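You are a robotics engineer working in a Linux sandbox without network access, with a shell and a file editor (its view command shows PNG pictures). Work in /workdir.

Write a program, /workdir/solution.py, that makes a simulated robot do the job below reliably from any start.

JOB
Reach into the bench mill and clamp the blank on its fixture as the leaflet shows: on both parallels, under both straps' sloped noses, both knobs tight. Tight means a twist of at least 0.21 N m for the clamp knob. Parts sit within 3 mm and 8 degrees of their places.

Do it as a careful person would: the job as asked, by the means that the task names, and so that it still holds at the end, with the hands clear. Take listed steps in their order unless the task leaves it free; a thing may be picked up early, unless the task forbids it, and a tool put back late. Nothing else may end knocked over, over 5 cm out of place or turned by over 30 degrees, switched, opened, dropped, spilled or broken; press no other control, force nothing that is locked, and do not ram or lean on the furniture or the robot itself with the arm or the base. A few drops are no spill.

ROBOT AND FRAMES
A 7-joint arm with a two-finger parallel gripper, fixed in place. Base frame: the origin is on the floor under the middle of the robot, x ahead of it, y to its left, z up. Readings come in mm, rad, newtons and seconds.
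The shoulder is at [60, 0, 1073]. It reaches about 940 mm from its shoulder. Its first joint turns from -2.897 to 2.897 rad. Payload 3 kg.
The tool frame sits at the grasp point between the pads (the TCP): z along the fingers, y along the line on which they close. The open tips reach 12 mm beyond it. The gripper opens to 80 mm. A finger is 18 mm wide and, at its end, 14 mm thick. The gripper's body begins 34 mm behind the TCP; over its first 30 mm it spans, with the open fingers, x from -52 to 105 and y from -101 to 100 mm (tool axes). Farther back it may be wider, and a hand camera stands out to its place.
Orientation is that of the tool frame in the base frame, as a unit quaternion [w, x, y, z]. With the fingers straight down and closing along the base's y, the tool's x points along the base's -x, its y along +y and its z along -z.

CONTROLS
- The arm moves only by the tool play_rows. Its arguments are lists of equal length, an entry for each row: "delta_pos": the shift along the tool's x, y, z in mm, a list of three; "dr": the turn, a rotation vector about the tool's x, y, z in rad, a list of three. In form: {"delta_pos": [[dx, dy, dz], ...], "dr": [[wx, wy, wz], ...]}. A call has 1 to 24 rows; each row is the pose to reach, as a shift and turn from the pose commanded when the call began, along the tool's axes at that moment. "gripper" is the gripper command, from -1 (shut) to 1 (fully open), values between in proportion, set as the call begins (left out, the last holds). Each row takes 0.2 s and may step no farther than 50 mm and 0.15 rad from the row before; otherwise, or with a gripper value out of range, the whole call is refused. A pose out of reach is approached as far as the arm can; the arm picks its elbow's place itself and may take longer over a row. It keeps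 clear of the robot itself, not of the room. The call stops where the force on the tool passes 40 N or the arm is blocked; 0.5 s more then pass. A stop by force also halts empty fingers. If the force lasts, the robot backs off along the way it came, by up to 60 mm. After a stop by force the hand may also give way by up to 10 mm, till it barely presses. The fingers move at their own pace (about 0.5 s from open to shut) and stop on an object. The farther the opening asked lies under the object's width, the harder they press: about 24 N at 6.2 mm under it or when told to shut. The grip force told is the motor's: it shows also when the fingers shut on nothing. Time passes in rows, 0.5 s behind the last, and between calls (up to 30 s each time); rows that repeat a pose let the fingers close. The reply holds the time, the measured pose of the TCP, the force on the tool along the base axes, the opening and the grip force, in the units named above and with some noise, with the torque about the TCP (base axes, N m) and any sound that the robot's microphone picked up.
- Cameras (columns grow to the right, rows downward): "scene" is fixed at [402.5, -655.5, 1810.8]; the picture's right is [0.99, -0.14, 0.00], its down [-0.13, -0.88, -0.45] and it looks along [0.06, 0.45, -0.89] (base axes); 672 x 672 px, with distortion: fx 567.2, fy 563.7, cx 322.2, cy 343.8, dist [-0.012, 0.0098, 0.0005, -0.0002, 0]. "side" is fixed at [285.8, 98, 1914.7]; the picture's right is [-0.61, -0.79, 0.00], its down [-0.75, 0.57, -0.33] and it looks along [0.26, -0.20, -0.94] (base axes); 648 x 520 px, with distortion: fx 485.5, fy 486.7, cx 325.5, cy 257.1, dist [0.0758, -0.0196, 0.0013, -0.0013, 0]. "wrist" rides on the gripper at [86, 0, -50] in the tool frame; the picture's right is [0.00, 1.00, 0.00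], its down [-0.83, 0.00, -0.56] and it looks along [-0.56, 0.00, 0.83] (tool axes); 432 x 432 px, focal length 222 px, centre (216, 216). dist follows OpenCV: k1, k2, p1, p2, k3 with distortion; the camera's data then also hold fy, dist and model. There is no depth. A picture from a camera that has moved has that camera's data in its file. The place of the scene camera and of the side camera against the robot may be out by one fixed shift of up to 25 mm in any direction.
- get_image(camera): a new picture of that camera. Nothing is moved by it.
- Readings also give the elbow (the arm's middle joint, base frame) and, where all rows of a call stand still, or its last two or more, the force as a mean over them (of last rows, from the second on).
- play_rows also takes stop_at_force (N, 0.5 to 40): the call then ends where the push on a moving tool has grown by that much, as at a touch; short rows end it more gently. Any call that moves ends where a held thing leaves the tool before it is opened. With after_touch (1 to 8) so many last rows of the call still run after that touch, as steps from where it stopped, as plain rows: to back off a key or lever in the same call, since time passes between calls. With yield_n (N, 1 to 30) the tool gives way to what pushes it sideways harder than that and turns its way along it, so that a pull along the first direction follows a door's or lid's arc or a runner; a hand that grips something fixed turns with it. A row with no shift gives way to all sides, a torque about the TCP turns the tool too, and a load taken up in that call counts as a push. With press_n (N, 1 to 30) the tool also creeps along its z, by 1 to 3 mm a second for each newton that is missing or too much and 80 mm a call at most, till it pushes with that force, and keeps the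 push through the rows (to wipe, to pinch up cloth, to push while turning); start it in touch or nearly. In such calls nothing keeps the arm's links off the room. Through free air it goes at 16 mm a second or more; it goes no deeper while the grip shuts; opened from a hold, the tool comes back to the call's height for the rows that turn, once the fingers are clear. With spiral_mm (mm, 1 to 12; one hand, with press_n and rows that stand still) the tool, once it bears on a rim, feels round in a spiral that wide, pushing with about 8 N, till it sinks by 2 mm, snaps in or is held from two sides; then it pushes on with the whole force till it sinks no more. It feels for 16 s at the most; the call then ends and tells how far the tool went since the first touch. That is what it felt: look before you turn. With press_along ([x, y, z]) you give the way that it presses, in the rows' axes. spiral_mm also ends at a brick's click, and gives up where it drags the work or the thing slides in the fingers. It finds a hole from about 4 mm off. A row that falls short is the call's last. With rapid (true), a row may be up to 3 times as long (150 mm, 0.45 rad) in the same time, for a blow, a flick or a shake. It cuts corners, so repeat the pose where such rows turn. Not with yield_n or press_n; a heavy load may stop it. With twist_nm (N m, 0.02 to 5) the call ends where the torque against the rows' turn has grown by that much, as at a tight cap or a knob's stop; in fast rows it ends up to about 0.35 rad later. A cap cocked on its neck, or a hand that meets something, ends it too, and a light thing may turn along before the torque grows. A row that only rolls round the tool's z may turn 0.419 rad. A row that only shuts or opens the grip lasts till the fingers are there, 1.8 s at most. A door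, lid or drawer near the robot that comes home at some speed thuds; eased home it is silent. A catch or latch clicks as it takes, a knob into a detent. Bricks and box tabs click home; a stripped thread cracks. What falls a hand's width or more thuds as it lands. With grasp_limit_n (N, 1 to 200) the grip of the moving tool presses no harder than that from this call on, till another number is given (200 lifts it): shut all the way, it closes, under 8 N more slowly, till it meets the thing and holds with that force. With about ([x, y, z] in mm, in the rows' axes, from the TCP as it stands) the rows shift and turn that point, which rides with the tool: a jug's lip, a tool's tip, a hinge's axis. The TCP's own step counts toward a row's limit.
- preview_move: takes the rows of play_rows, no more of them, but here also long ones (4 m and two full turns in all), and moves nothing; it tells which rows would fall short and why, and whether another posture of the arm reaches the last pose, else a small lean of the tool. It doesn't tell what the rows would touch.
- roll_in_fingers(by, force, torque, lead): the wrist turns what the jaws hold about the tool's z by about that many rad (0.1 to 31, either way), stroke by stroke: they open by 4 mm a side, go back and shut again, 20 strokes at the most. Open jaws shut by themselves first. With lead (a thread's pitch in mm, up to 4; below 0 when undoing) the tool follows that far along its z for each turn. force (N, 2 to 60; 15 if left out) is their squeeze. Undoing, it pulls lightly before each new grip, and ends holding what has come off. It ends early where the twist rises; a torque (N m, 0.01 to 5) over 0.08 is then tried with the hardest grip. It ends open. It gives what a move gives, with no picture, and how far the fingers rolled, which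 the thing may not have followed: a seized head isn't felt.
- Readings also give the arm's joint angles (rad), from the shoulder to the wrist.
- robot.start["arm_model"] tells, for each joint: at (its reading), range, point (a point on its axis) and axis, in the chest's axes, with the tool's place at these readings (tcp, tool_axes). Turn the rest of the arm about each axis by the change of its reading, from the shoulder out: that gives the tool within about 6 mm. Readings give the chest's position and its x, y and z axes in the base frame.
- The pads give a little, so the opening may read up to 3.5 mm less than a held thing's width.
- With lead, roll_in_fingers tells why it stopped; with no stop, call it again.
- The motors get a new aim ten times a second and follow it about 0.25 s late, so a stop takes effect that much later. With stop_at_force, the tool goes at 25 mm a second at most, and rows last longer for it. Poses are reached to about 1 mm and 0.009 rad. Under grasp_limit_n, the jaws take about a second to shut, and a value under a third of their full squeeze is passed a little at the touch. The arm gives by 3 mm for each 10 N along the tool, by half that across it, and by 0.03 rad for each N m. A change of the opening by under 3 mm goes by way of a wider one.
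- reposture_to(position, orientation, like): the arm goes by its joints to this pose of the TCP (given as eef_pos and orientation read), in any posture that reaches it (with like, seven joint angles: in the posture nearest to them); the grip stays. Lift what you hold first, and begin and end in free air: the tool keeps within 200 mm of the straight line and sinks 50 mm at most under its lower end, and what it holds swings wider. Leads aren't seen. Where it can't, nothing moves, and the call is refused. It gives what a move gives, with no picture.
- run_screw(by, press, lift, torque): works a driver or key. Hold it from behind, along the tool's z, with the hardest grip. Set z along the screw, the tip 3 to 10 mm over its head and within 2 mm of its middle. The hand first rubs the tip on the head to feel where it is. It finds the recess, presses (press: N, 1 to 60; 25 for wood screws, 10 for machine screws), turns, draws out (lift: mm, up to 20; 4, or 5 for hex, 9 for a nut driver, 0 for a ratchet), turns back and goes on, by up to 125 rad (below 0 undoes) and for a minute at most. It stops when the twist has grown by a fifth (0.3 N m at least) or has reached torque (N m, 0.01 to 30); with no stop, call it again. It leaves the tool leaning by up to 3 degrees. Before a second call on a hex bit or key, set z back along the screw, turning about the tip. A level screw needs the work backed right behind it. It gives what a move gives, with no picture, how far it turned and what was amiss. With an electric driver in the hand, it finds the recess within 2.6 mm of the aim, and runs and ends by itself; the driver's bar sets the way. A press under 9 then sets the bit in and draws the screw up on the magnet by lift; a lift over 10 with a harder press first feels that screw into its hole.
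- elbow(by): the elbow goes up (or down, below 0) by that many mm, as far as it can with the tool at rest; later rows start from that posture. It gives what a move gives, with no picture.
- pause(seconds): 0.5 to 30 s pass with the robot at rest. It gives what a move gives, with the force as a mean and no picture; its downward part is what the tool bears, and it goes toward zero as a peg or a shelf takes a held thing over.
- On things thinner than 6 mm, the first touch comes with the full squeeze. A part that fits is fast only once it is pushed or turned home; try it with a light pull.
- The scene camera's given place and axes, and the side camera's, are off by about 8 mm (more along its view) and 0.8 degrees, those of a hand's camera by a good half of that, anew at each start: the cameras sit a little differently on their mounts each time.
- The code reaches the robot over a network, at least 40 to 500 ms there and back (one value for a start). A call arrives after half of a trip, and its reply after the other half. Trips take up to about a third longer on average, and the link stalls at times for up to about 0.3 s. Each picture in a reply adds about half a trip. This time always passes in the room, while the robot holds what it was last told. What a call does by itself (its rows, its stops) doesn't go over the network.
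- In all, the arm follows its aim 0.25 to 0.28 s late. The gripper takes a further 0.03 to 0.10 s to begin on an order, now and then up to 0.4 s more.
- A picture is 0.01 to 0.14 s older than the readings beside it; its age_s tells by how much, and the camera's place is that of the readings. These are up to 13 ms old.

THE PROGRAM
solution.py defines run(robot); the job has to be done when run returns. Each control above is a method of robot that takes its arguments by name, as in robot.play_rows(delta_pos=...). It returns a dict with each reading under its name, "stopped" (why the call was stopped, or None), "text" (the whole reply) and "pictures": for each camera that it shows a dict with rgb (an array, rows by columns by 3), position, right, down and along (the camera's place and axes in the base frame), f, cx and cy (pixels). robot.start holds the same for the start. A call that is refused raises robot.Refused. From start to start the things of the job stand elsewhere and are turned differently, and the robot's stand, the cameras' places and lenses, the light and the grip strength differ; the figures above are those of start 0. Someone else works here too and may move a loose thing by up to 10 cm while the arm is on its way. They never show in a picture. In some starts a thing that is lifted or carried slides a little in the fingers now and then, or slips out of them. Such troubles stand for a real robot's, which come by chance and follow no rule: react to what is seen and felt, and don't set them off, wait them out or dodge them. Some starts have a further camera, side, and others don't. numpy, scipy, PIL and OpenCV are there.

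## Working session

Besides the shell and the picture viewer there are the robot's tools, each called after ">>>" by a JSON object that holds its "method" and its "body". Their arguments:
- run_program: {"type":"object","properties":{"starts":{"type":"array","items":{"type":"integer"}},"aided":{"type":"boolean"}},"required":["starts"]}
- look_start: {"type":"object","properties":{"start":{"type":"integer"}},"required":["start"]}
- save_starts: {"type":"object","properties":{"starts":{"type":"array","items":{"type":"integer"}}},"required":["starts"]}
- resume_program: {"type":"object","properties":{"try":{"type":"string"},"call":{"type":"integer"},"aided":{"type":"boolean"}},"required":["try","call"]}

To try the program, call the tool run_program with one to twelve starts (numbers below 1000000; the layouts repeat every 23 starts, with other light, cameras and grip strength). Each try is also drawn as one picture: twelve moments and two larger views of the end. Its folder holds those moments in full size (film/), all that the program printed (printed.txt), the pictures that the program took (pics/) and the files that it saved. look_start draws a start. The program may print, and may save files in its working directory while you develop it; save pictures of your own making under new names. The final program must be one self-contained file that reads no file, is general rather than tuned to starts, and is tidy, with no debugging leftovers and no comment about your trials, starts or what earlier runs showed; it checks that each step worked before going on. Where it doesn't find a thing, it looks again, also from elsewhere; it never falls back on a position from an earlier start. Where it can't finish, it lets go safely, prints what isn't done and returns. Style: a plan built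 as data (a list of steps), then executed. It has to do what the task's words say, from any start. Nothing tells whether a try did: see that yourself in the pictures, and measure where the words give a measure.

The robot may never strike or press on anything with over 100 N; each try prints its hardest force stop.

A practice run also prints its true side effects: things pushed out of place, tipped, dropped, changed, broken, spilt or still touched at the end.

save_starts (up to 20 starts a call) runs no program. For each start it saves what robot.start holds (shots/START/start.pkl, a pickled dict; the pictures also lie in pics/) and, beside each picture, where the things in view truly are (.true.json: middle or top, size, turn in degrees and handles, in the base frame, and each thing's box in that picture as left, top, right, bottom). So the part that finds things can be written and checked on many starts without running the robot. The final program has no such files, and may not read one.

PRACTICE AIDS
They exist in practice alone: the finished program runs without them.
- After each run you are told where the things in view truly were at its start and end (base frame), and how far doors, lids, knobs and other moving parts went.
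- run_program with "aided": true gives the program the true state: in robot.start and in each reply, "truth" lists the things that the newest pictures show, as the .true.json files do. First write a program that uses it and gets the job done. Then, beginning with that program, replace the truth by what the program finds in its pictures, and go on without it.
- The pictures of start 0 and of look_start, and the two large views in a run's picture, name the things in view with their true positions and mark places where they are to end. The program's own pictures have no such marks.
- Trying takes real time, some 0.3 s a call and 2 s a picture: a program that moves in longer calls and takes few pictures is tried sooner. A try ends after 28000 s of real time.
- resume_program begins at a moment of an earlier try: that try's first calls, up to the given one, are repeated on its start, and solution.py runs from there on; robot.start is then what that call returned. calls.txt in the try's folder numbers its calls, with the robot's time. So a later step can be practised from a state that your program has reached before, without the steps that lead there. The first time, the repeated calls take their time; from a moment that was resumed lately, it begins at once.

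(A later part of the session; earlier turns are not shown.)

```bash
cd /workdir; ls -la . src tools runs; cat src/a_head.py src/b_camera.py
```

```text
.:
total 72
drwxr-xr-x  9 agent agent  4096 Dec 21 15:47 .
drwxr-xr-x 22 root  root   4096 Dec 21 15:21 ..
drwxr-xr-x  2 agent agent  4096 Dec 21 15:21 pics
drwxr-xr-x  8 agent agent  4096 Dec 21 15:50 runs
drwxr-xr-x 25 agent agent  4096 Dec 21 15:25 shots
-rw-r--r--  1 agent agent 32413 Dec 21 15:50 solution.py
drwxr-xr-x  2 agent agent  4096 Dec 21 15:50 src
drwxr-xr-x  3 agent agent  4096 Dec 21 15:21 start0
drwxr-xr-x  2 agent agent  4096 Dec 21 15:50 tools
drwxr-xr-x  2 agent agent  4096 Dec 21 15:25 view

runs:
total 32
drwxr-xr-x 8 agent agent 4096 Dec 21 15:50 .
drwxr-xr-x 9 agent agent 4096 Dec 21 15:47 ..
drwxr-xr-x 4 agent agent 4096 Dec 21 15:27 003_start0
drwxr-xr-x 4 agent agent 4096 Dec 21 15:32 004_start0
drwxr-xr-x 4 agent agent 4096 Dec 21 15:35 005_start0
drwxr-xr-x 4 agent agent 4096 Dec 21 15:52 006_start0
drwxr-xr-x 4 agent agent 4096 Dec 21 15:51 006_start1
drwxr-xr-x 4 agent agent 4096 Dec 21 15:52 006_start6

src:
total 52
drwxr-xr-x 2 agent agent 4096 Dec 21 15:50 .
drwxr-xr-x 9 agent agent 4096 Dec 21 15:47 ..
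-rw-r--r-- 1 agent agent 1980 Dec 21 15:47 a_head.py
-rw-r--r-- 1 agent agent 5040 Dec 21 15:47 b_camera.py
-rw-r--r-- 1 agent agent 8427 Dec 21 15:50 c_mill.py
-rw-r--r-- 1 agent agent 9049 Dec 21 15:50 e_arm.py
-rw-r--r-- 1 agent agent 6368 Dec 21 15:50 f_cell.py

tools:
total 96
drwxr-xr-x 2 agent agent  4096 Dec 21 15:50 .
drwxr-xr-x 9 agent agent  4096 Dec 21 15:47 ..
-rw-r--r-- 1 agent agent  1568 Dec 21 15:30 base.py
-rw-r--r-- 1 agent agent   317 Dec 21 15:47 build.py
-rw-r--r-- 1 agent agent   384 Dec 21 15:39 cal0.npy
-rw-r--r-- 1 agent agent  3538 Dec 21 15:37 cal0.py
-rw-r--r-- 1 agent agent  5377 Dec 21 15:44 coarse.pkl
-rw-r--r-- 1 agent agent  3207 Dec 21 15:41 coarse.py
-rw-r--r-- 1 agent agent  2060 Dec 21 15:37 ef.py
-rw-r--r-- 1 agent agent  1653 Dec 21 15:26 geo.py
-rw-r--r-- 1 agent agent   793 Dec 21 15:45 kin.py
-rw-r--r-- 1 agent agent  1027 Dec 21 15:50 logwrap.py
-rw-r--r-- 1 agent agent   755 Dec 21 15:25 mont.py
-rw-r--r-- 1 agent agent 30862 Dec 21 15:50 sol.py
-rw-r--r-- 1 agent agent   844 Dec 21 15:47 t_cal.py
-rw-r--r-- 1 agent agent   520 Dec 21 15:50 x_survey.py
"""Clamp a blank on the fixture of a bench mill: two parallels, the blank, two straps, two knobs.

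Lengths are in mm, angles in rad, poses are 4 x 4 matrices. The mill's frame has its origin in the
middle of the fixture plate's top, x into the mill, y to the left and z up.
"""
import itertools
from dataclasses import dataclass, field

import cv2
import numpy as np
from scipy.ndimage import map_coordinates
from scipy.spatial import ConvexHull
from scipy.spatial.transform import Rotation

X, Y, Z = np.eye(3)
QUARTER = np.pi / 2

BENCH_HEIGHT = 740.0
BENCH = -100.0
STUD_Y, STUD_TOP = 62.0, 60.0
POCKET_X = 17.0


class Trouble(Exception):
    """A step did not work out."""


# ---------------------------------------------------------------------------------------------- poses

def pose(position=(0, 0, 0), turn=(0, 0, 0)):
    """The pose at a position, turned by a rotation vector."""
    result = np.eye(4)
    result[:3, :3] = Rotation.from_rotvec(turn).as_matrix()
    result[:3, 3] = position
    return result


def inverse(frame):
    return np.linalg.inv(frame)


def apply(frame, points):
    return np.asarray(points) @ frame[:3, :3].T + frame[:3, 3]


def turn_of(frame):
    return Rotation.from_matrix(frame[:3, :3]).as_rotvec()


def shifted(frame, shift):
    return pose(shift) @ frame


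def apart(first, second):
    """The distance and the angle between two poses."""
    step = inverse(first) @ second
    return np.linalg.norm(step[:3, 3]), np.linalg.norm(turn_of(step))


def hand_pose(position, heading, pitch=0.0, roll=0.0):
    """Fingers down with the camera facing along heading; a pitch above 0 swings the tips that way."""
    return pose(position, heading * Z) @ pose(turn=(np.pi - pitch) * Y) @ pose(turn=roll * X)


def lattice(*axes):
    return np.stack(np.meshgrid(*axes, indexing="ij"), -1).reshape(-1, len(axes)).astype(float)


def unit(vectors):
    return vectors / np.maximum(np.linalg.norm(vectors, axis=-1, keepdims=True), 1e-9)


# ------------------------------------------------------------------------------------------- pictures

CAMERA_IN_TOOL = pose((86.2, 0, -50.2), -0.5974 * Y) @ pose(turn=QUARTER * Z)
MOUNT_SPREAD = np.array([5, 5, 5, 0.01, 0.01, 0.01])
FINGER_ROW = 275


class Picture:
    """A picture with its camera. The hand camera's pose is the tool's, corrected by `mount`."""

    def __init__(self, data, tool_position=None, mount=None, opening=0.0):
        self.rgb = np.asarray(data["rgb"], np.float32)[..., :3]
        self.grey = cv2.GaussianBlur(self.rgb.mean(2), (0, 0), 0.6)
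        self.focal = np.array([data["f"], data.get("fy", data["f"])], float)
        self.centre = np.array([data["cx"], data["cy"]], float)
        self.size = np.array(self.grey.shape[::-1])
        self.mount, self.opening = mount, opening
        axes = Rotation.from_matrix(np.array([data["right"], data["down"], data["along"]], float).T)
        self.given = pose(data["position"], axes.as_rotvec())
        if mount is not None:
            self.tool = self.given @ inverse(CAMERA_IN_TOOL)
            self.tool[:3, 3] = tool_position
            self.given = self.tool @ CAMERA_IN_TOOL

    def camera(self, mount=None):
        mount = self.mount if mount is None else mount
        return self.given if mount is None else self.given @ pose(mount[:3], mount[3:])

    def eye(self):
        return self.camera()[:3, 3]

    def project(self, points, mount=None):
        camera = self.camera(mount)
        seen = (points - camera[:3, 3]) @ camera[:3, :3]
        return self.focal * seen[..., :2] / np.maximum(seen[..., 2:], 1.0) + self.centre

    def on_level(self, pixels, height):
        """Where the rays through these pixels meet a level plane."""
        camera = self.camera()
        flat = (np.asarray(pixels, float) - self.centre) / self.focal
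        rays = np.concatenate([flat, np.ones_like(flat[..., :1])], -1) @ camera[:3, :3].T
        return camera[:3, 3] + rays * (height - camera[2, 3]) / np.minimum(rays[..., 2:], -1e-3)

    def holds(self, pixels, border=3):
        return ((pixels > border) & (pixels < self.size - 1 - border)).all(-1)

    def greenness(self):
        colour = cv2.GaussianBlur(self.rgb, (0, 0), 0.8) + 4
        return (colour[..., 1] - (colour[..., 0] + colour[..., 2]) / 2) / colour.mean(2)


def sample(image, pixels):
    return map_coordinates(image, [pixels[..., 1], pixels[..., 0]], order=1, mode="nearest")


def line_edge(start, end, bright, count):
    """Edge samples, one row each: the point, the edge's direction and the way to its brighter side."""
    start, end = np.asarray(start, float), np.asarray(end, float)
    share = (np.arange(count)[:, None] + 1) / (count + 1)
    return np.hstack([start + share * (end - start), np.tile([*unit(end - start), *bright], (count, 1))])


def circle_edge(centre, radius, bright_outside, count):
    angle = np.arange(count) * 2 * np.pi / count
    out = np.c_[np.cos(angle), np.sin(angle), 0 * angle]
    return np.hstack([centre + radius * out, np.cross(Z, out), out if bright_outside else -out])


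def edge_pixels(picture, frame, edges):
    """The samples in the picture: their pixels, and the directions across and along them."""
    at, ahead, aside = (picture.project(apply(frame, edges[:, :3] + 0.1 * step))
                        for step in (0, edges[:, 3:6], edges[:, 6:9]))
    along = unit(ahead - at)
    across = np.c_[-along[:, 1], along[:, 0]]
    return at, across * np.where(((aside - at) * across).sum(1, keepdims=True) < 0, -1, 1), along


def profiles(image, at, across, along, reach):
    """The image's slope across each sample, in half pixels from -reach to reach."""
    offsets = np.arange(-reach - 0.5, reach + 0.6, 0.5)
    line = at[:, None] + offsets[:, None] * across[:, None]
    value = np.mean([sample(image, line + side * along[:, None]) for side in (-0.7, 0, 0.7)], 0)
    return value[:, 2:] - value[:, :-2]


def steepest(slopes, floor):
    """The offset of each profile's peak in pixels, and whether it is a clear one."""
    rows, middle = np.arange(len(slopes)), slopes.shape[1] // 2
    peak = np.clip(slopes.argmax(1), 1, slopes.shape[1] - 2)
    before, top, after = (slopes[rows, peak + step] for step in (-1, 0, 1))
    fine = np.clip((before - after) / (2 * np.minimum(before - 2 * top + after, -1e-6)), -1, 1)
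    return (peak - middle + fine) / 2, (top >= before) & (top >= after) & (top > floor)


def robust_fit(misses, guess, prior, spread, scale, rounds=4):
    """Gauss-Newton with Cauchy weights. `misses` gives pixel errors; `spread` weighs the prior."""
    values = np.array(guess, float)
    for _ in range(rounds):
        miss = misses(values)
        slope = np.array([misses(values + step) - miss for step in np.diag(spread) * 1e-3]).T * 1e3
        weight = 1 / (1 + (miss / scale) ** 2)
        normal = slope.T @ (slope * weight[:, None]) + np.eye(len(values))
        values -= spread * np.linalg.solve(normal, slope.T @ (weight * miss) + (values - prior) / spread)
    return values
```

```bash
cd /workdir; cat src/c_mill.py src/e_arm.py
```

```text
# --------------------------------------------------------------------------------- finding the fixture

HOUSING = np.array([[-1, 0, 0, 146], [1, 0, 0, 400], [0, 1, 0, 215], [0, -1, 0, 215], [0, 0, 1, 372],
                    [-0.773, 0, 0.635, 89]])
AROUND_MILL = np.vstack([lattice(range(-190, 200, 55), [-330, -245, 245, 330], [BENCH]),
                         lattice([-195, -165], range(-200, 201, 50), [BENCH])])
NOT_BENCH = np.vstack([lattice(range(-130, 390, 100), [-200, 200], [-90]),
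                       lattice([-135], range(-200, 201, 50), [-90, -45]),
                       lattice([-250], range(-400, 401, 100), [BENCH]),
                       [[x, y, 1.2 * x + 128] for x in (-80, 0, 80, 160) for y in (-200, 200)]])
DARK_IN_MILL = np.vstack([lattice([-140], range(-200, 201, 50), [-40]),
                          lattice([-110, 110, 170], [-160, -45, 45, 160], [-55])])


def behind_housing(eyes, points):
    """For each eye and point (mill's frame), whether the housing is in the way."""
    near = HOUSING[:, :3] @ points.T - HOUSING[:, 3:]
    far = (eyes @ HOUSING[:, :3].T - HOUSING[:, 3])[:, :, None]
    crossing = near / (near - far + 1e-9)
    enters = np.where(near > 0, np.where(far > 0, 2, crossing), 0).max(1)
    return enters < np.where((near <= 0) & (far > 0), crossing, 1).min(1)


def spread_out(places, points):
    """The points of the mill's frame in the base frame, for each place (x, y, z, yaw) of the mill."""
    cos, sin = np.cos(places[:, 3:]), np.sin(places[:, 3:])
    x, y, z = points.T
    return np.stack([cos * x - sin * y, sin * x + cos * y, z + 0 * cos], -1) + places[:, None, :3]


def mill_scorer(picture):
    """A function that rates places of the mill: green bench around it, none on it, and dark within."""
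    green, bright = picture.greenness() > 0.11, picture.grey
    level = np.median(bright[green]) if green.any() else 120
    green &= bright > 0.35 * level
    green, dark = (cv2.GaussianBlur(mask.astype(np.float32), (0, 0), 4)
                   for mask in (green, (bright < 0.72 * level) & ~green))

    def look(places, points, image):
        pixels = picture.project(spread_out(places, points))
        inside = picture.holds(pixels, 0)
        pixels = np.where(inside[..., None], pixels + 0.5, 0).astype(int)
        return image[pixels[..., 1], pixels[..., 0]], inside

    def score(places):
        offset = picture.eye() - places[:, :3]
        cos, sin = np.cos(places[:, 3]), np.sin(places[:, 3])
        eyes = np.c_[cos * offset[:, 0] + sin * offset[:, 1], cos * offset[:, 1] - sin * offset[:, 0], offset[:, 2]]
        value, inside = look(places, AROUND_MILL, green)
        total = ((1.3 * value - 0.3) * (inside & ~behind_housing(eyes, AROUND_MILL))).sum(1)
        value, inside = look(places, NOT_BENCH, green)
        total -= 2 * (value * inside).sum(1)
        value, inside = look(places, DARK_IN_MILL, dark)
        return total + ((1.3 * value - 0.3) * inside).sum(1)

    return score


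def rough_mill_place(pictures):
    """The mill's place (x, y, z, yaw) to a few cm, or None where no place stands out."""
    scorers = [mill_scorer(picture) for picture in pictures]

    def score(places):
        return np.concatenate([sum(scorer(some) for scorer in scorers)
                               for some in np.array_split(places, len(places) // 2000 + 1)])

    places = lattice(range(-600, 1000, 30), range(-990, 1000, 30), [BENCH_HEIGHT - BENCH],
                     np.radians(range(-70, 71, 5)))
    places = places[abs(np.hypot(places[:, 0], places[:, 1]) - 690) < 310]
    places[:, 3] += np.arctan2(places[:, 1], places[:, 0])
    scores = score(places)
    best = places[scores.argmax()]
    rival = scores[np.hypot(*(places - best)[:, :2].T) > 120].max()
    near = best + lattice(range(-40, 41, 5), range(-40, 41, 5), [0], np.radians(range(-6, 7)))
    scores = score(near)
    if scores.max() < max(20, 1.25 * rival):
        return None
    return np.average(near, axis=0, weights=np.exp(scores - scores.max()))


def fixture_edges(eye, fine):
    """The edges of the table and plate, and if `fine` of the pockets, pins and studs, seen from eye."""
    edges = []
    for out, side in ((X, Y), (-X, Y), (Y, X), (-Y, X)):
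        count = 40 if side is Y else 20
        middle, half = out * (80, 150, 0) - 16 * Z, side * (80, 150, 0)
        edges.append(line_edge(middle - half, middle + half, -out, count))
        middle, half = out * (55, 115, 0), side * (55, 115, 0)
        beyond = (eye - middle) @ out
        if not 0 < beyond < 0.2 * eye[2]:
            edges.append(line_edge(middle - half, middle + half, -out if beyond > 0 else out, count))
        for pocket in (POCKET_X * X, -POCKET_X * X) if fine else ():
            middle, half = pocket + out * (6.7, 38.8, 0), side * (6.7, 38.8, 0)
            if (middle - eye) @ out > 0.15 * eye[2]:
                edges.append(line_edge(middle - half, middle + half, out, 20 if side is Y else 5))
    if fine:
        pins = np.vstack([lattice([-28.7, 28.7], [-28, 28], [28]), lattice([0], [-44.7, 44.7], [28])])
        edges += [circle_edge(pin, 2.0, False, 10) for pin in pins]
        edges += [circle_edge(np.array([0, y, STUD_TOP]), 3.0, False, 16) for y in (-STUD_Y, STUD_Y)]
    return np.vstack(edges)


def mill_pose(place):
    return pose(place[:3], place[3] * Z)


def search_fixture(picture, place, span, yaw_span):
    """The place near a given one at which the outlines of the table and plate meet the most contrast."""
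    edges = fixture_edges(apply(inverse(mill_pose(place)), picture.eye()), False)[::2]
    across = edge_pixels(picture, mill_pose(place), edges)[1]
    grain = np.linalg.norm(picture.eye() - place[:3]) / picture.focal[0]
    soft = cv2.GaussianBlur(np.log(picture.grey + 20), (0, 0), 1.3)
    slope_y, slope_x = np.gradient(soft)
    steps = np.arange(-span, span + 1, 2 * grain)
    turns = np.arange(-yaw_span, yaw_span + 0.001, 0.015)
    best = []
    for rise, turn in itertools.product((-8, -4, 0, 4, 8), turns):
        places = place + lattice(steps, steps, [rise], [turn])
        pixels = picture.project(spread_out(places, edges[:, :3]))
        usable = picture.holds(pixels) & (pixels[..., 1] < FINGER_ROW)
        column, row = np.moveaxis(np.where(usable[..., None], pixels + 0.5, 0).astype(int), -1, 0)
        slope = slope_x[row, column] * across[:, 0] + slope_y[row, column] * across[:, 1]
        scores = (np.clip(slope, -0.02, 0.08) * usable).sum(1)
        best.append((scores.max(), places[scores.argmax()]))
    return max(best, key=lambda entry: entry[0])[1]


def match_fixture(picture, place, reach, fine):
    """Model points, the pixels where the picture shows them, their normals, and the share found."""
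    frame = mill_pose(place)
    edges = fixture_edges(apply(inverse(frame), picture.eye()), fine)
    at, across, along = edge_pixels(picture, frame, edges)
    offset, clear = steepest(profiles(picture.grey, at, across, along, reach), 2.0)
    usable = picture.holds(at) & (at[:, 1] < FINGER_ROW)
    keep = clear & usable
    share = (keep & (abs(offset) < 0.8)).sum() / max(usable.sum(), 60)
    return edges[keep, :3], (at + offset[:, None] * across)[keep], across[keep], share


def fit_fixture(pictures, places, mount):
    """Fit the mill's place and the hand camera's mount (changed in place) to all pictures at once.

    `places` are first guesses, one for each picture. Gives the place and each picture's share of
    edges that lie where the fit puts them.
    """
    place = places[-1]
    for stage, (reach, fine) in enumerate(((4, False), (3, False), (2, True), (1.5, True))):
        found = [match_fixture(picture, guess if stage == 0 else place, reach, fine)
                 for picture, guess in zip(pictures, places)]

        def misses(values):
            frame = mill_pose(values[6:])
            return np.concatenate([((picture.project(apply(frame, points), values[:6]) - pixels) * across).sum(1)
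                                   for picture, (points, pixels, across, _) in zip(pictures, found)])

        values = np.r_[mount, place]
        for scale in (6, 1.5) if stage == 0 else (0.4,):
            values = robust_fit(misses, values, np.r_[np.zeros(6), place], np.r_[MOUNT_SPREAD, 20, 20, 20, 0.1], scale)
        mount[:], place = values[:6], values[6:]
    return place, [match_fixture(picture, place, 2, True)[3] for picture in pictures]


# -------------------------------------------------------------------------------------------- the arm

class Chain:
    """The arm's kinematics, for many postures at once."""

    def __init__(self, start):
        model, chest = start["arm_model"], np.array(start["chest position"], float)
        self.at, self.limits = np.array(model["at"]), np.array(model["range"])
        self.points, self.axes = np.array(model["point"]) + chest, unit(np.array(model["axis"]))
        self.tool = pose(model["tcp"] + chest, Rotation.from_matrix(np.transpose(model["tool_axes"])).as_rotvec())

    def forward(self, postures):
        """The tool's poses, and a point on and the direction of each joint's axis."""
        frame, points, axes = np.tile(np.eye(4), (len(postures), 1, 1)), [], []
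        for point, axis, angle in zip(self.points, self.axes, (postures - self.at).T):
            points.append(frame[:, :3, :3] @ point + frame[:, :3, 3])
            axes.append(frame[:, :3, :3] @ axis)
            frame[:, :3, :3] = frame[:, :3, :3] @ Rotation.from_rotvec(angle[:, None] * axis).as_matrix()
            frame[:, :3, 3] = points[-1] - frame[:, :3, :3] @ point
        return frame @ self.tool, np.stack(points, 1), np.stack(axes, 1)

    def solve(self, goals):
        """Postures with the elbow up for these poses, and the room (rad) to the nearest joint limit."""
        goals = np.array(goals).reshape(-1, 4, 4)
        bearing = np.arctan2(*(goals[:, :2, 3] - self.points[0, :2]).T[::-1])
        heading = np.arctan2(-goals[:, 0, 1], goals[:, 1, 1])
        middle, free = self.limits[6].mean(), [0, 1, 3, 4, 5, 6]
        postures = np.tile([0, 0.4, 0, 1.7, 0, 1.0, 0], (len(goals), 1))
        postures[:, 0] = bearing
        postures[:, 6] = (bearing - heading - middle + np.pi) % (2 * np.pi) - np.pi + middle
        for _ in range(25):
            tool, points, axes = self.forward(postures)
            turn = Rotation.from_matrix(goals[:, :3, :3] @ tool[:, :3, :3].transpose(0, 2, 1)).as_rotvec()
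            error = np.hstack([(goals - tool)[:, :3, 3] / 300, turn])
            rates = np.concatenate([np.cross(axes, tool[:, None, :3, 3] - points) / 300, axes], 2)[:, free]
            step = np.linalg.solve(rates @ rates.transpose(0, 2, 1) + 1e-3 * np.eye(6), rates @ error[..., None])
            postures[:, free] += np.clip(step[..., 0], -0.3, 0.3)
            postures[:, 3] = np.maximum(postures[:, 3], STRETCHED_ELBOW)
        room = np.minimum(postures - self.limits[:, 0], self.limits[:, 1] - postures).min(1)
        return postures, np.where(abs(error).max(1) < 1e-3, room, -1.0)


STRETCHED_ELBOW = 0.6
JOINT_ROOM = 0.06


def box_points(xs, ys, zs, spacing):
    """Points on the surface of a box."""
    points = lattice(*(np.linspace(*span, int(np.ceil(abs(span[1] - span[0]) / spacing)) + 1) for span in (xs, ys, zs)))
    return points[((points == points.min(0)) | (points == points.max(0))).any(1)]


def corners(xs, ys, zs):
    return lattice(xs, ys, zs)


def solid(points):
    """A convex solid as its planes."""
    return np.unique(ConvexHull(points).equations.round(6), axis=0)


def distance(points, solids):
    """A lower bound of each point's distance from the nearest solid; below 0 inside."""
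    return np.min([(points @ planes[:, :3].T + planes[:, 3]).max(-1) for planes in solids], 0)


def both_sides(points):
    return [solid(np.multiply(points, (1, side, 1))) for side in (1, -1)]


def extruded(outline, ys):
    return [(x, y, z) for x, z in outline for y in ys]


HAND_BODY = np.vstack([box_points((-21, 21), (-101, 101), (-37, -60), 14),
                       box_points((-31, 31), (-103, 103), (-70, -105), 18),
                       box_points((-30, 30), (-100, 100), (-125, -165), 25),
                       box_points((-52, -32), (-26, 26), (-56, -104), 16),
                       apply(pose((87.5, 0, -52), -0.5974 * Y), box_points((-13, 13), (-14, 14), (-13, 13), 13)),
                       np.linspace((35, 0, -92), (75, 0, -62), 4)])
FURNITURE = [solid(corners((-146, 400), (-215, 215), (BENCH, -55))),
             solid(corners((-146, -128), (-215, 215), (BENCH, -35))),
             solid(corners((180, 400), (-200, 200), (-60, 372))),
             solid(extruded([(185, 372), (240, 810), (400, 810), (400, 372)], (-213, 213))),
             solid(corners((-80, 80), (-150, 150), (-60, -16))),
             solid(corners((-55, 55), (-115, 115), (-20, 0))),
             *both_sides(extruded([(-135, -60), (-135, -23), (190, 372), (400, 372), (400, -60)], (198, 213))),
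             *both_sides(extruded([(103, 240), (123, 240), (195, 565), (220, 565)], (175, 195))),
             *both_sides(corners((-4, 4), (STUD_Y - 4, STUD_Y + 4), (0, STUD_TOP))),
             *both_sides(corners((-17, 17), (78, 95), (0, 47)))]
LEAFLET = solid([(207, 305, BENCH), (-15, 690, BENCH), (325, 378, 170), (103, 763, 170),
                 (440, 445, BENCH), (220, 830, BENCH)])
OIL_CAN = solid(corners((320, 450), (-440, -260), (BENCH, 100)))
FURNITURE += [LEAFLET, OIL_CAN]


def finger_points(opening):
    """Points on both fingers at this opening."""
    finger = np.vstack([box_points((-9, 9), (0, 14), (-8, 12), 9), box_points((-10, 10), (8, 26), (-37, -22), 10)])
    finger[:, 1] += opening / 2
    return np.vstack([finger, finger * (1, -1, 1)])


def arm_clearance(chain, mill, postures, solids):
    """How far the wrist and forearm stay from the solids (mill's frame), for each posture."""
    tool, points, axes = chain.forward(postures)
    elbow, wrist, side = points[:, 3], points[:, 5], axes[:, 5]
    balls = [(tool[:, :3, 3] - back * tool[:, :3, 2], 48) for back in (135, 170, 205, 245)]
    balls += [(wrist + share * (elbow - wrist), 58) for share in (0, 0.5, 0.7, 0.9)]
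    balls += [(wrist + share * (elbow - wrist) + out * side, 50) for share, out in ((0, 80), (0.15, 75), (0.33, 55))]
    return np.min([distance(apply(inverse(mill), centre), solids) - radius for centre, radius in balls], 0)


def tool_clearance(mill, tools, points, solids):
    """How far points that ride with the tool stay from the solids, for each pose of the tool."""
    tools = inverse(mill) @ np.array(tools).reshape(-1, 4, 4)
    return np.array([distance(apply(tool, points), solids).min() for tool in tools])


class Arm:
    """Moves the robot to poses in the base frame and keeps its latest readings."""

    def __init__(self, robot):
        self.robot, self.chain = robot, Chain(robot.start)
        self.mount, self.aim = np.zeros(6), np.eye(4)
        self.note(robot.start)
        self.aim = self.tool

    def note(self, reply):
        w, *vector = reply["orientation"]
        self.tool = pose(reply["eef_pos"], Rotation.from_quat([*vector, w]).as_rotvec())
        self.reply, self.opening, self.joints = reply, reply["width"], np.array(reply["joint angles"])
        gap, angle = apart(self.aim, self.tool)
        if reply["stopped"] or gap > 2.5 or angle > 0.02:
            self.aim = self.tool
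        return reply

    def as_picture(self, camera, data):
        if camera != "wrist":
            return Picture(data)
        return Picture(data, self.tool[:3, 3], self.mount, self.opening)

    def look(self, camera="wrist"):
        return self.as_picture(camera, self.robot.get_image(camera=camera)["pictures"][camera])

    def rows(self, poses, **options):
        steps = [inverse(self.aim) @ goal for goal in poses]
        self.aim = poses[-1]
        return self.note(self.robot.play_rows(delta_pos=[step[:3, 3].tolist() for step in steps],
                                              dr=[turn_of(step).tolist() for step in steps], **options))

    def line(self, goal, pace=25.0, **options):
        """Move straight to goal by `pace` mm a row. Tells whether nothing stopped the move."""
        start, step = self.aim, inverse(self.aim) @ goal
        gap, angle = apart(start, goal)
        count = int(np.ceil(max(gap / pace, angle / 0.12, 1)))
        path = [start @ pose(share * step[:3, 3], share * turn_of(step)) for share in np.arange(1, count + 1) / count]
        path += [goal]
        for rows in np.array_split(np.array(path), (len(path) + 23) // 24):
            if self.rows(list(rows), **options)["stopped"]:
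                return False
        return True

    def swing(self, goal, posture):
        """Move by the joints to goal, in a posture like the given one."""
        *vector, w = Rotation.from_matrix(goal[:3, :3]).as_quat().tolist()
        try:
            reply = self.robot.reposture_to(position=goal[:3, 3].tolist(), orientation=[w, *vector], like=posture.tolist())
        except self.robot.Refused:
            for between in self.chain.forward(np.linspace(self.joints, posture, 5)[1:-1])[0]:
                if not self.line(between):
                    return False
            return self.line(goal)
        self.aim = goal
        return not self.note(reply)["stopped"]

    def grip(self, opening, **options):
        self.rows([self.aim] * 3, gripper=float(np.clip(opening / 40 - 1, -1, 1)), **options)
```

```bash
cd /workdir; cat src/f_cell.py tools/x_survey.py tools/logwrap.py tools/build.py tools/geo.py tools/mont.py
```

```text
# ------------------------------------------------------------------------------ getting about the mill

TRAVEL_MARGIN = 25.0
LOOSE_PARTS = solid(corners((-260, 600), (-1000, 1000), (BENCH - 30, BENCH + 12)))
SURVEY_OF_FIXTURE = [((-110, 0, 270), 0, 0, 0), ((-10, 0, 150), 0, 0, 0), ((25, 0, 105), 0, -0.33, 0),
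                     ((-20, -70, 135), 0.5, -0.15, 0), ((-20, 70, 135), -0.5, -0.15, 0),
                     ((-40, 50, 120), QUARTER, -0.1, 0), ((0, 10, 90), QUARTER, -0.2, 0)]


class Cell:
    """The arm at the mill: knows where the mill is and finds ways around it."""

    def __init__(self, robot):
        self.arm, self.mill = Arm(robot), None
        self.load = np.empty((0, 3))

    def hand_at(self, position, heading, pitch=0.0, roll=0.0):
        return self.mill @ hand_pose(position, heading, pitch, roll)

    def clearance(self, postures, solids):
        """The least gap between the solids and the arm with its load, for each posture."""
        chain = self.arm.chain
        points = np.vstack([HAND_BODY, finger_points(self.arm.opening), self.load])
        return np.minimum(arm_clearance(chain, self.mill, postures, solids),
                          tool_clearance(self.mill, chain.forward(postures)[0], points, solids))

    def waypoints(self, goal):
        """Poses above both ends of a trip, and in front of the mill beside and between them."""
        ends = [inverse(self.mill) @ end for end in (self.arm.tool, goal)]
        found = []
        for end, height in itertools.product(ends, (70, 120, 200)):
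            heading = np.arctan2(-end[0, 1], end[1, 1])
            x, y, z = end[:3, 3]
            found += [pose((0, 0, max(height - z, 0))) @ end, hand_pose((x, y, height), heading)]
            found += [hand_pose((-150, beside, height), heading) for beside in (y, np.clip(y, -215, 215))]
        return [self.mill @ one for one in found]

    def route(self, goal, margin):
        """The shortest chain of joint moves to goal that keeps the margin, as (pose, posture) pairs."""
        poses = [self.arm.tool, goal, *self.waypoints(goal)]
        postures, room = self.arm.chain.solve(poses)
        if room[1] < JOINT_ROOM:
            return None
        postures[0], room[0] = self.arm.joints, np.inf
        solids = FURNITURE + [LOOSE_PARTS]
        gaps = np.minimum(self.clearance(postures, solids), margin)
        usable = [index for index in range(len(poses)) if index < 2 or (room[index] > JOINT_ROOM and gaps[index] >= margin)]
        queue, done = [(0.0, [0])], set()
        while queue:
            queue.sort(reverse=True)
            cost, path = queue.pop()
            if path[-1] in done:
                continue
            if len(path) > 1:
                first, second = path[-2:]
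                count = int(abs(postures[first] - postures[second]).max() / 0.06) + 8
                needed = np.interp(np.linspace(0, 1, count), (0, 0.3, 0.7, 1), (gaps[first], margin, margin, gaps[second]))
                if (self.clearance(np.linspace(postures[first], postures[second], count), solids) < needed - 3).any():
                    continue
            if path[-1] == 1:
                return [(poses[index], postures[index]) for index in path[1:]]
            done.add(path[-1])
            queue += [(cost + 80 + apart(poses[path[-1]], poses[index])[0], path + [index])
                      for index in usable if index not in done]
        return None

    def travel(self, goal, margin=TRAVEL_MARGIN):
        legs = self.route(goal, margin) or self.route(goal, margin / 2)
        if legs is None:
            raise Trouble("no free way for the arm")
        for target, posture in legs:
            if not self.arm.swing(target, posture):
                raise Trouble(f"the arm was stopped on its way ({self.arm.reply['stopped']})")

    def reachable(self, goals, margin=TRAVEL_MARGIN):
        """Those of the poses that the arm can take with the margin all round."""
        postures, room = self.arm.chain.solve(goals)
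        fine = (room > JOINT_ROOM) & (self.clearance(postures, FURNITURE) >= margin)
        return [goal for goal, good in zip(goals, fine) if good]

    def spot_mill(self, pictures):
        """The mill's rough place from these pictures, else from new ones with the arm swung aside."""
        arm, first = self.arm, self.arm.joints
        for swing in (None, 0.6, -0.6, 0):
            if swing is not None:
                posture = np.array([first[0] + first[2] + swing, -0.6, 0, 2.3, 0, 1.4, 0])
                arm.swing(arm.chain.forward(posture[None])[0][0], posture)
                pictures = {camera: arm.look(camera) for camera in pictures}
            for some in (list(pictures.values()), *([one] for one in pictures.values())):
                place = rough_mill_place(some)
                if place is not None:
                    yield place

    def measure_fixture(self, place):
        """Look at the fixture from several sides; fit its place and the hand camera's mount to that."""
        self.mill, self.arm.mount[:] = mill_pose(place), 0
        pictures, shares = [], []
        for view in SURVEY_OF_FIXTURE:
            for goal in self.reachable([self.hand_at(*view)], 15):
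                self.travel(goal, TRAVEL_MARGIN if pictures else 60)
                picture = self.arm.look()
                guess = search_fixture(picture, place, *((14, 0.015) if pictures else (60, 0.09)))
                mount = self.arm.mount.copy()
                better, shares = fit_fixture(pictures + [picture], [place] * len(pictures) + [guess], self.arm.mount)
                if min(shares) > 0.55:
                    pictures, place, self.mill = pictures + [picture], better, mill_pose(better)
                else:
                    self.arm.mount[:] = mount
            if not pictures:
                return False
        self.first_view = pictures[0]
        print(f"fixture at {place[:3].round(1)}, turned {np.degrees(place[3]):.1f} degrees, from {len(pictures)} views")
        return len(pictures) >= 4

    def find_fixture(self):
        start = self.arm.robot.start["pictures"]
        pictures = {camera: self.arm.as_picture(camera, data) for camera, data in start.items()}
        if not any(self.measure_fixture(place) for place in self.spot_mill(pictures)):
            raise Trouble("the fixture was not found")


def run(robot):
    cell = Cell(robot); cell.find_fixture(); print('MILL', cell.mill[:3,3].round(2).tolist(), turn_of(cell.mill)[2].round(5), cell.arm.mount.round(4).tolist())
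    for side in (1, -1):
        for views in ([((-100, side * y, z), side*h, p) for y, z, h, p in ((370,170,0,0),(330,170,0.2,0),(300,150,0.4,0),(280,130,0.6,0.1),(260,120,0.8,0.2))],):
            goals = cell.reachable([cell.hand_at(*v) for v in views])
            print(side, len(goals))
            cell.travel(goals[0]); cell.arm.look()
import pickle as _pickle
class _Logged:
    def __init__(self, robot):
        self._r = robot; self.start = robot.start; self.Refused = robot.Refused; self.log = [('start', {}, robot.start)]
    def __getattr__(self, name):
        f = getattr(self._r, name)
        def call(**kw):
            try:
                r = f(**kw)
            except self.Refused as e:
                print('   REFUSED', name, e); self.log.append((name, kw, e.args)); raise
            self.log.append((name, kw, r))
            extra = [l for l in r['text'].split('\n') if l.split(':')[0] not in ('t','eef_pos','orientation','wrist_force','ft_torque','width','grasp_force','joint angles','elbow','chest position','chest axes','taken','mean force')]
            if extra or r['stopped']: print('   #%d' % (len(self.log) - 1), name, r['stopped'], extra)
            return r
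        return call
_run = run
def run(robot):
    robot = _Logged(robot)
    try:
        _run(robot)
    finally:
        _pickle.dump(robot.log, open('log.pkl', 'wb'))
import glob,sys
def clean(): return ''.join(open(f).read() for f in sorted(glob.glob('/workdir/src/[a-z]_*.py'))).rstrip()+'\n'
if __name__=='__main__':
    s=clean(); open('/workdir/tools/sol.py','w').write(s)
    for extra in sys.argv[1:]: s+='\n\n'+open(extra).read()
    open('/workdir/solution.py','w').write(s)
import numpy as np, cv2, json, pickle
def cam_axes(c): return np.array([c['right'],c['down'],c['along']],float)
def K(c): return np.array([[c['f'],0,c['cx']],[0,c.get('fy',c['f']),c['cy']],[0,0,1.]])
def rays(c,px):
    px=np.asarray(px,float).reshape(-1,1,2)
    n=cv2.undistortPoints(px,K(c),np.asarray(c.get('dist',np.zeros(5)),float)).reshape(-1,2)
    return np.c_[n,np.ones(len(n))]@cam_axes(c)
def hit(c,px,z):
    d=rays(c,px); p=np.asarray(c['position'],float)
    return p+d*((z-p[2])/d[:,2])[:,None]
def proj(c,P):
    q=(np.asarray(P,float).reshape(-1,3)-np.asarray(c['position']))@cam_axes(c).T
    x,y=q[:,0]/q[:,2],q[:,1]/q[:,2]
    k1,k2,p1,p2,k3=c.get('dist',np.zeros(5))
    r=x*x+y*y; g=1+k1*r+k2*r*r+k3*r**3
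    xd=x*g+2*p1*x*y+p2*(r+2*x*x); yd=y*g+p1*(r+2*y*y)+2*p2*x*y
    return np.c_[c['f']*xd+c['cx'],c.get('fy',c['f'])*yd+c['cy']]
def tri(obs):
    A=np.zeros((3,3));b=np.zeros(3)
    for c,px in obs:
        d=rays(c,[px])[0]; d/=np.linalg.norm(d); M=np.eye(3)-np.outer(d,d); A+=M; b+=M@np.asarray(c['position'],float)
    return np.linalg.solve(A,b)
def start(s): return pickle.load(open(f'/workdir/shots/{s}/start.pkl','rb'))
def load(path):
    c=json.load(open(path[:-4]+'.json')); c['rgb']=cv2.imread(path)[:,:,::-1].copy(); return c
def ortho(c,z,centre,yaw,half,res):
    xs=np.arange(-half[0],half[0],res); ys=np.arange(half[1],-half[1],-res)
    X,Y=np.meshgrid(xs,ys); cs,sn=np.cos(yaw),np.sin(yaw)
    P=np.c_[(centre[0]+cs*X-sn*Y).ravel(),(centre[1]+sn*X+cs*Y).ravel(),np.full(X.size,z)]
    uv=proj(c,P).reshape(X.shape+(2,)).astype(np.float32)
    return cv2.remap(c['rgb'],uv[...,0],uv[...,1],cv2.INTER_CUBIC)
import sys, cv2, numpy as np
def mont(files, out, cols=3, w=660):
    ims=[]
    for f in files:
        im=cv2.imread(f) if isinstance(f,str) else f
        if im is None: im=np.zeros((10,10,3),np.uint8)
        s=w/max(im.shape[:2]); im=cv2.resize(im,None,fx=s,fy=s,interpolation=cv2.INTER_CUBIC if s>1 else cv2.INTER_AREA)
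        c=np.zeros((w,w,3),np.uint8); c[:im.shape[0],:im.shape[1]]=im[:w,:w]
        if isinstance(f,str): cv2.putText(c,f[-34:],(3,14),0,0.45,(0,255,255),1)
        ims.append(c)
    while len(ims)%cols: ims.append(np.zeros((w,w,3),np.uint8))
    cv2.imwrite(out,np.vstack([np.hstack(ims[i:i+cols]) for i in range(0,len(ims),cols)]))
if __name__=='__main__':
    mont(sys.argv[4:],sys.argv[1],int(sys.argv[2]),int(sys.argv[3]))
```

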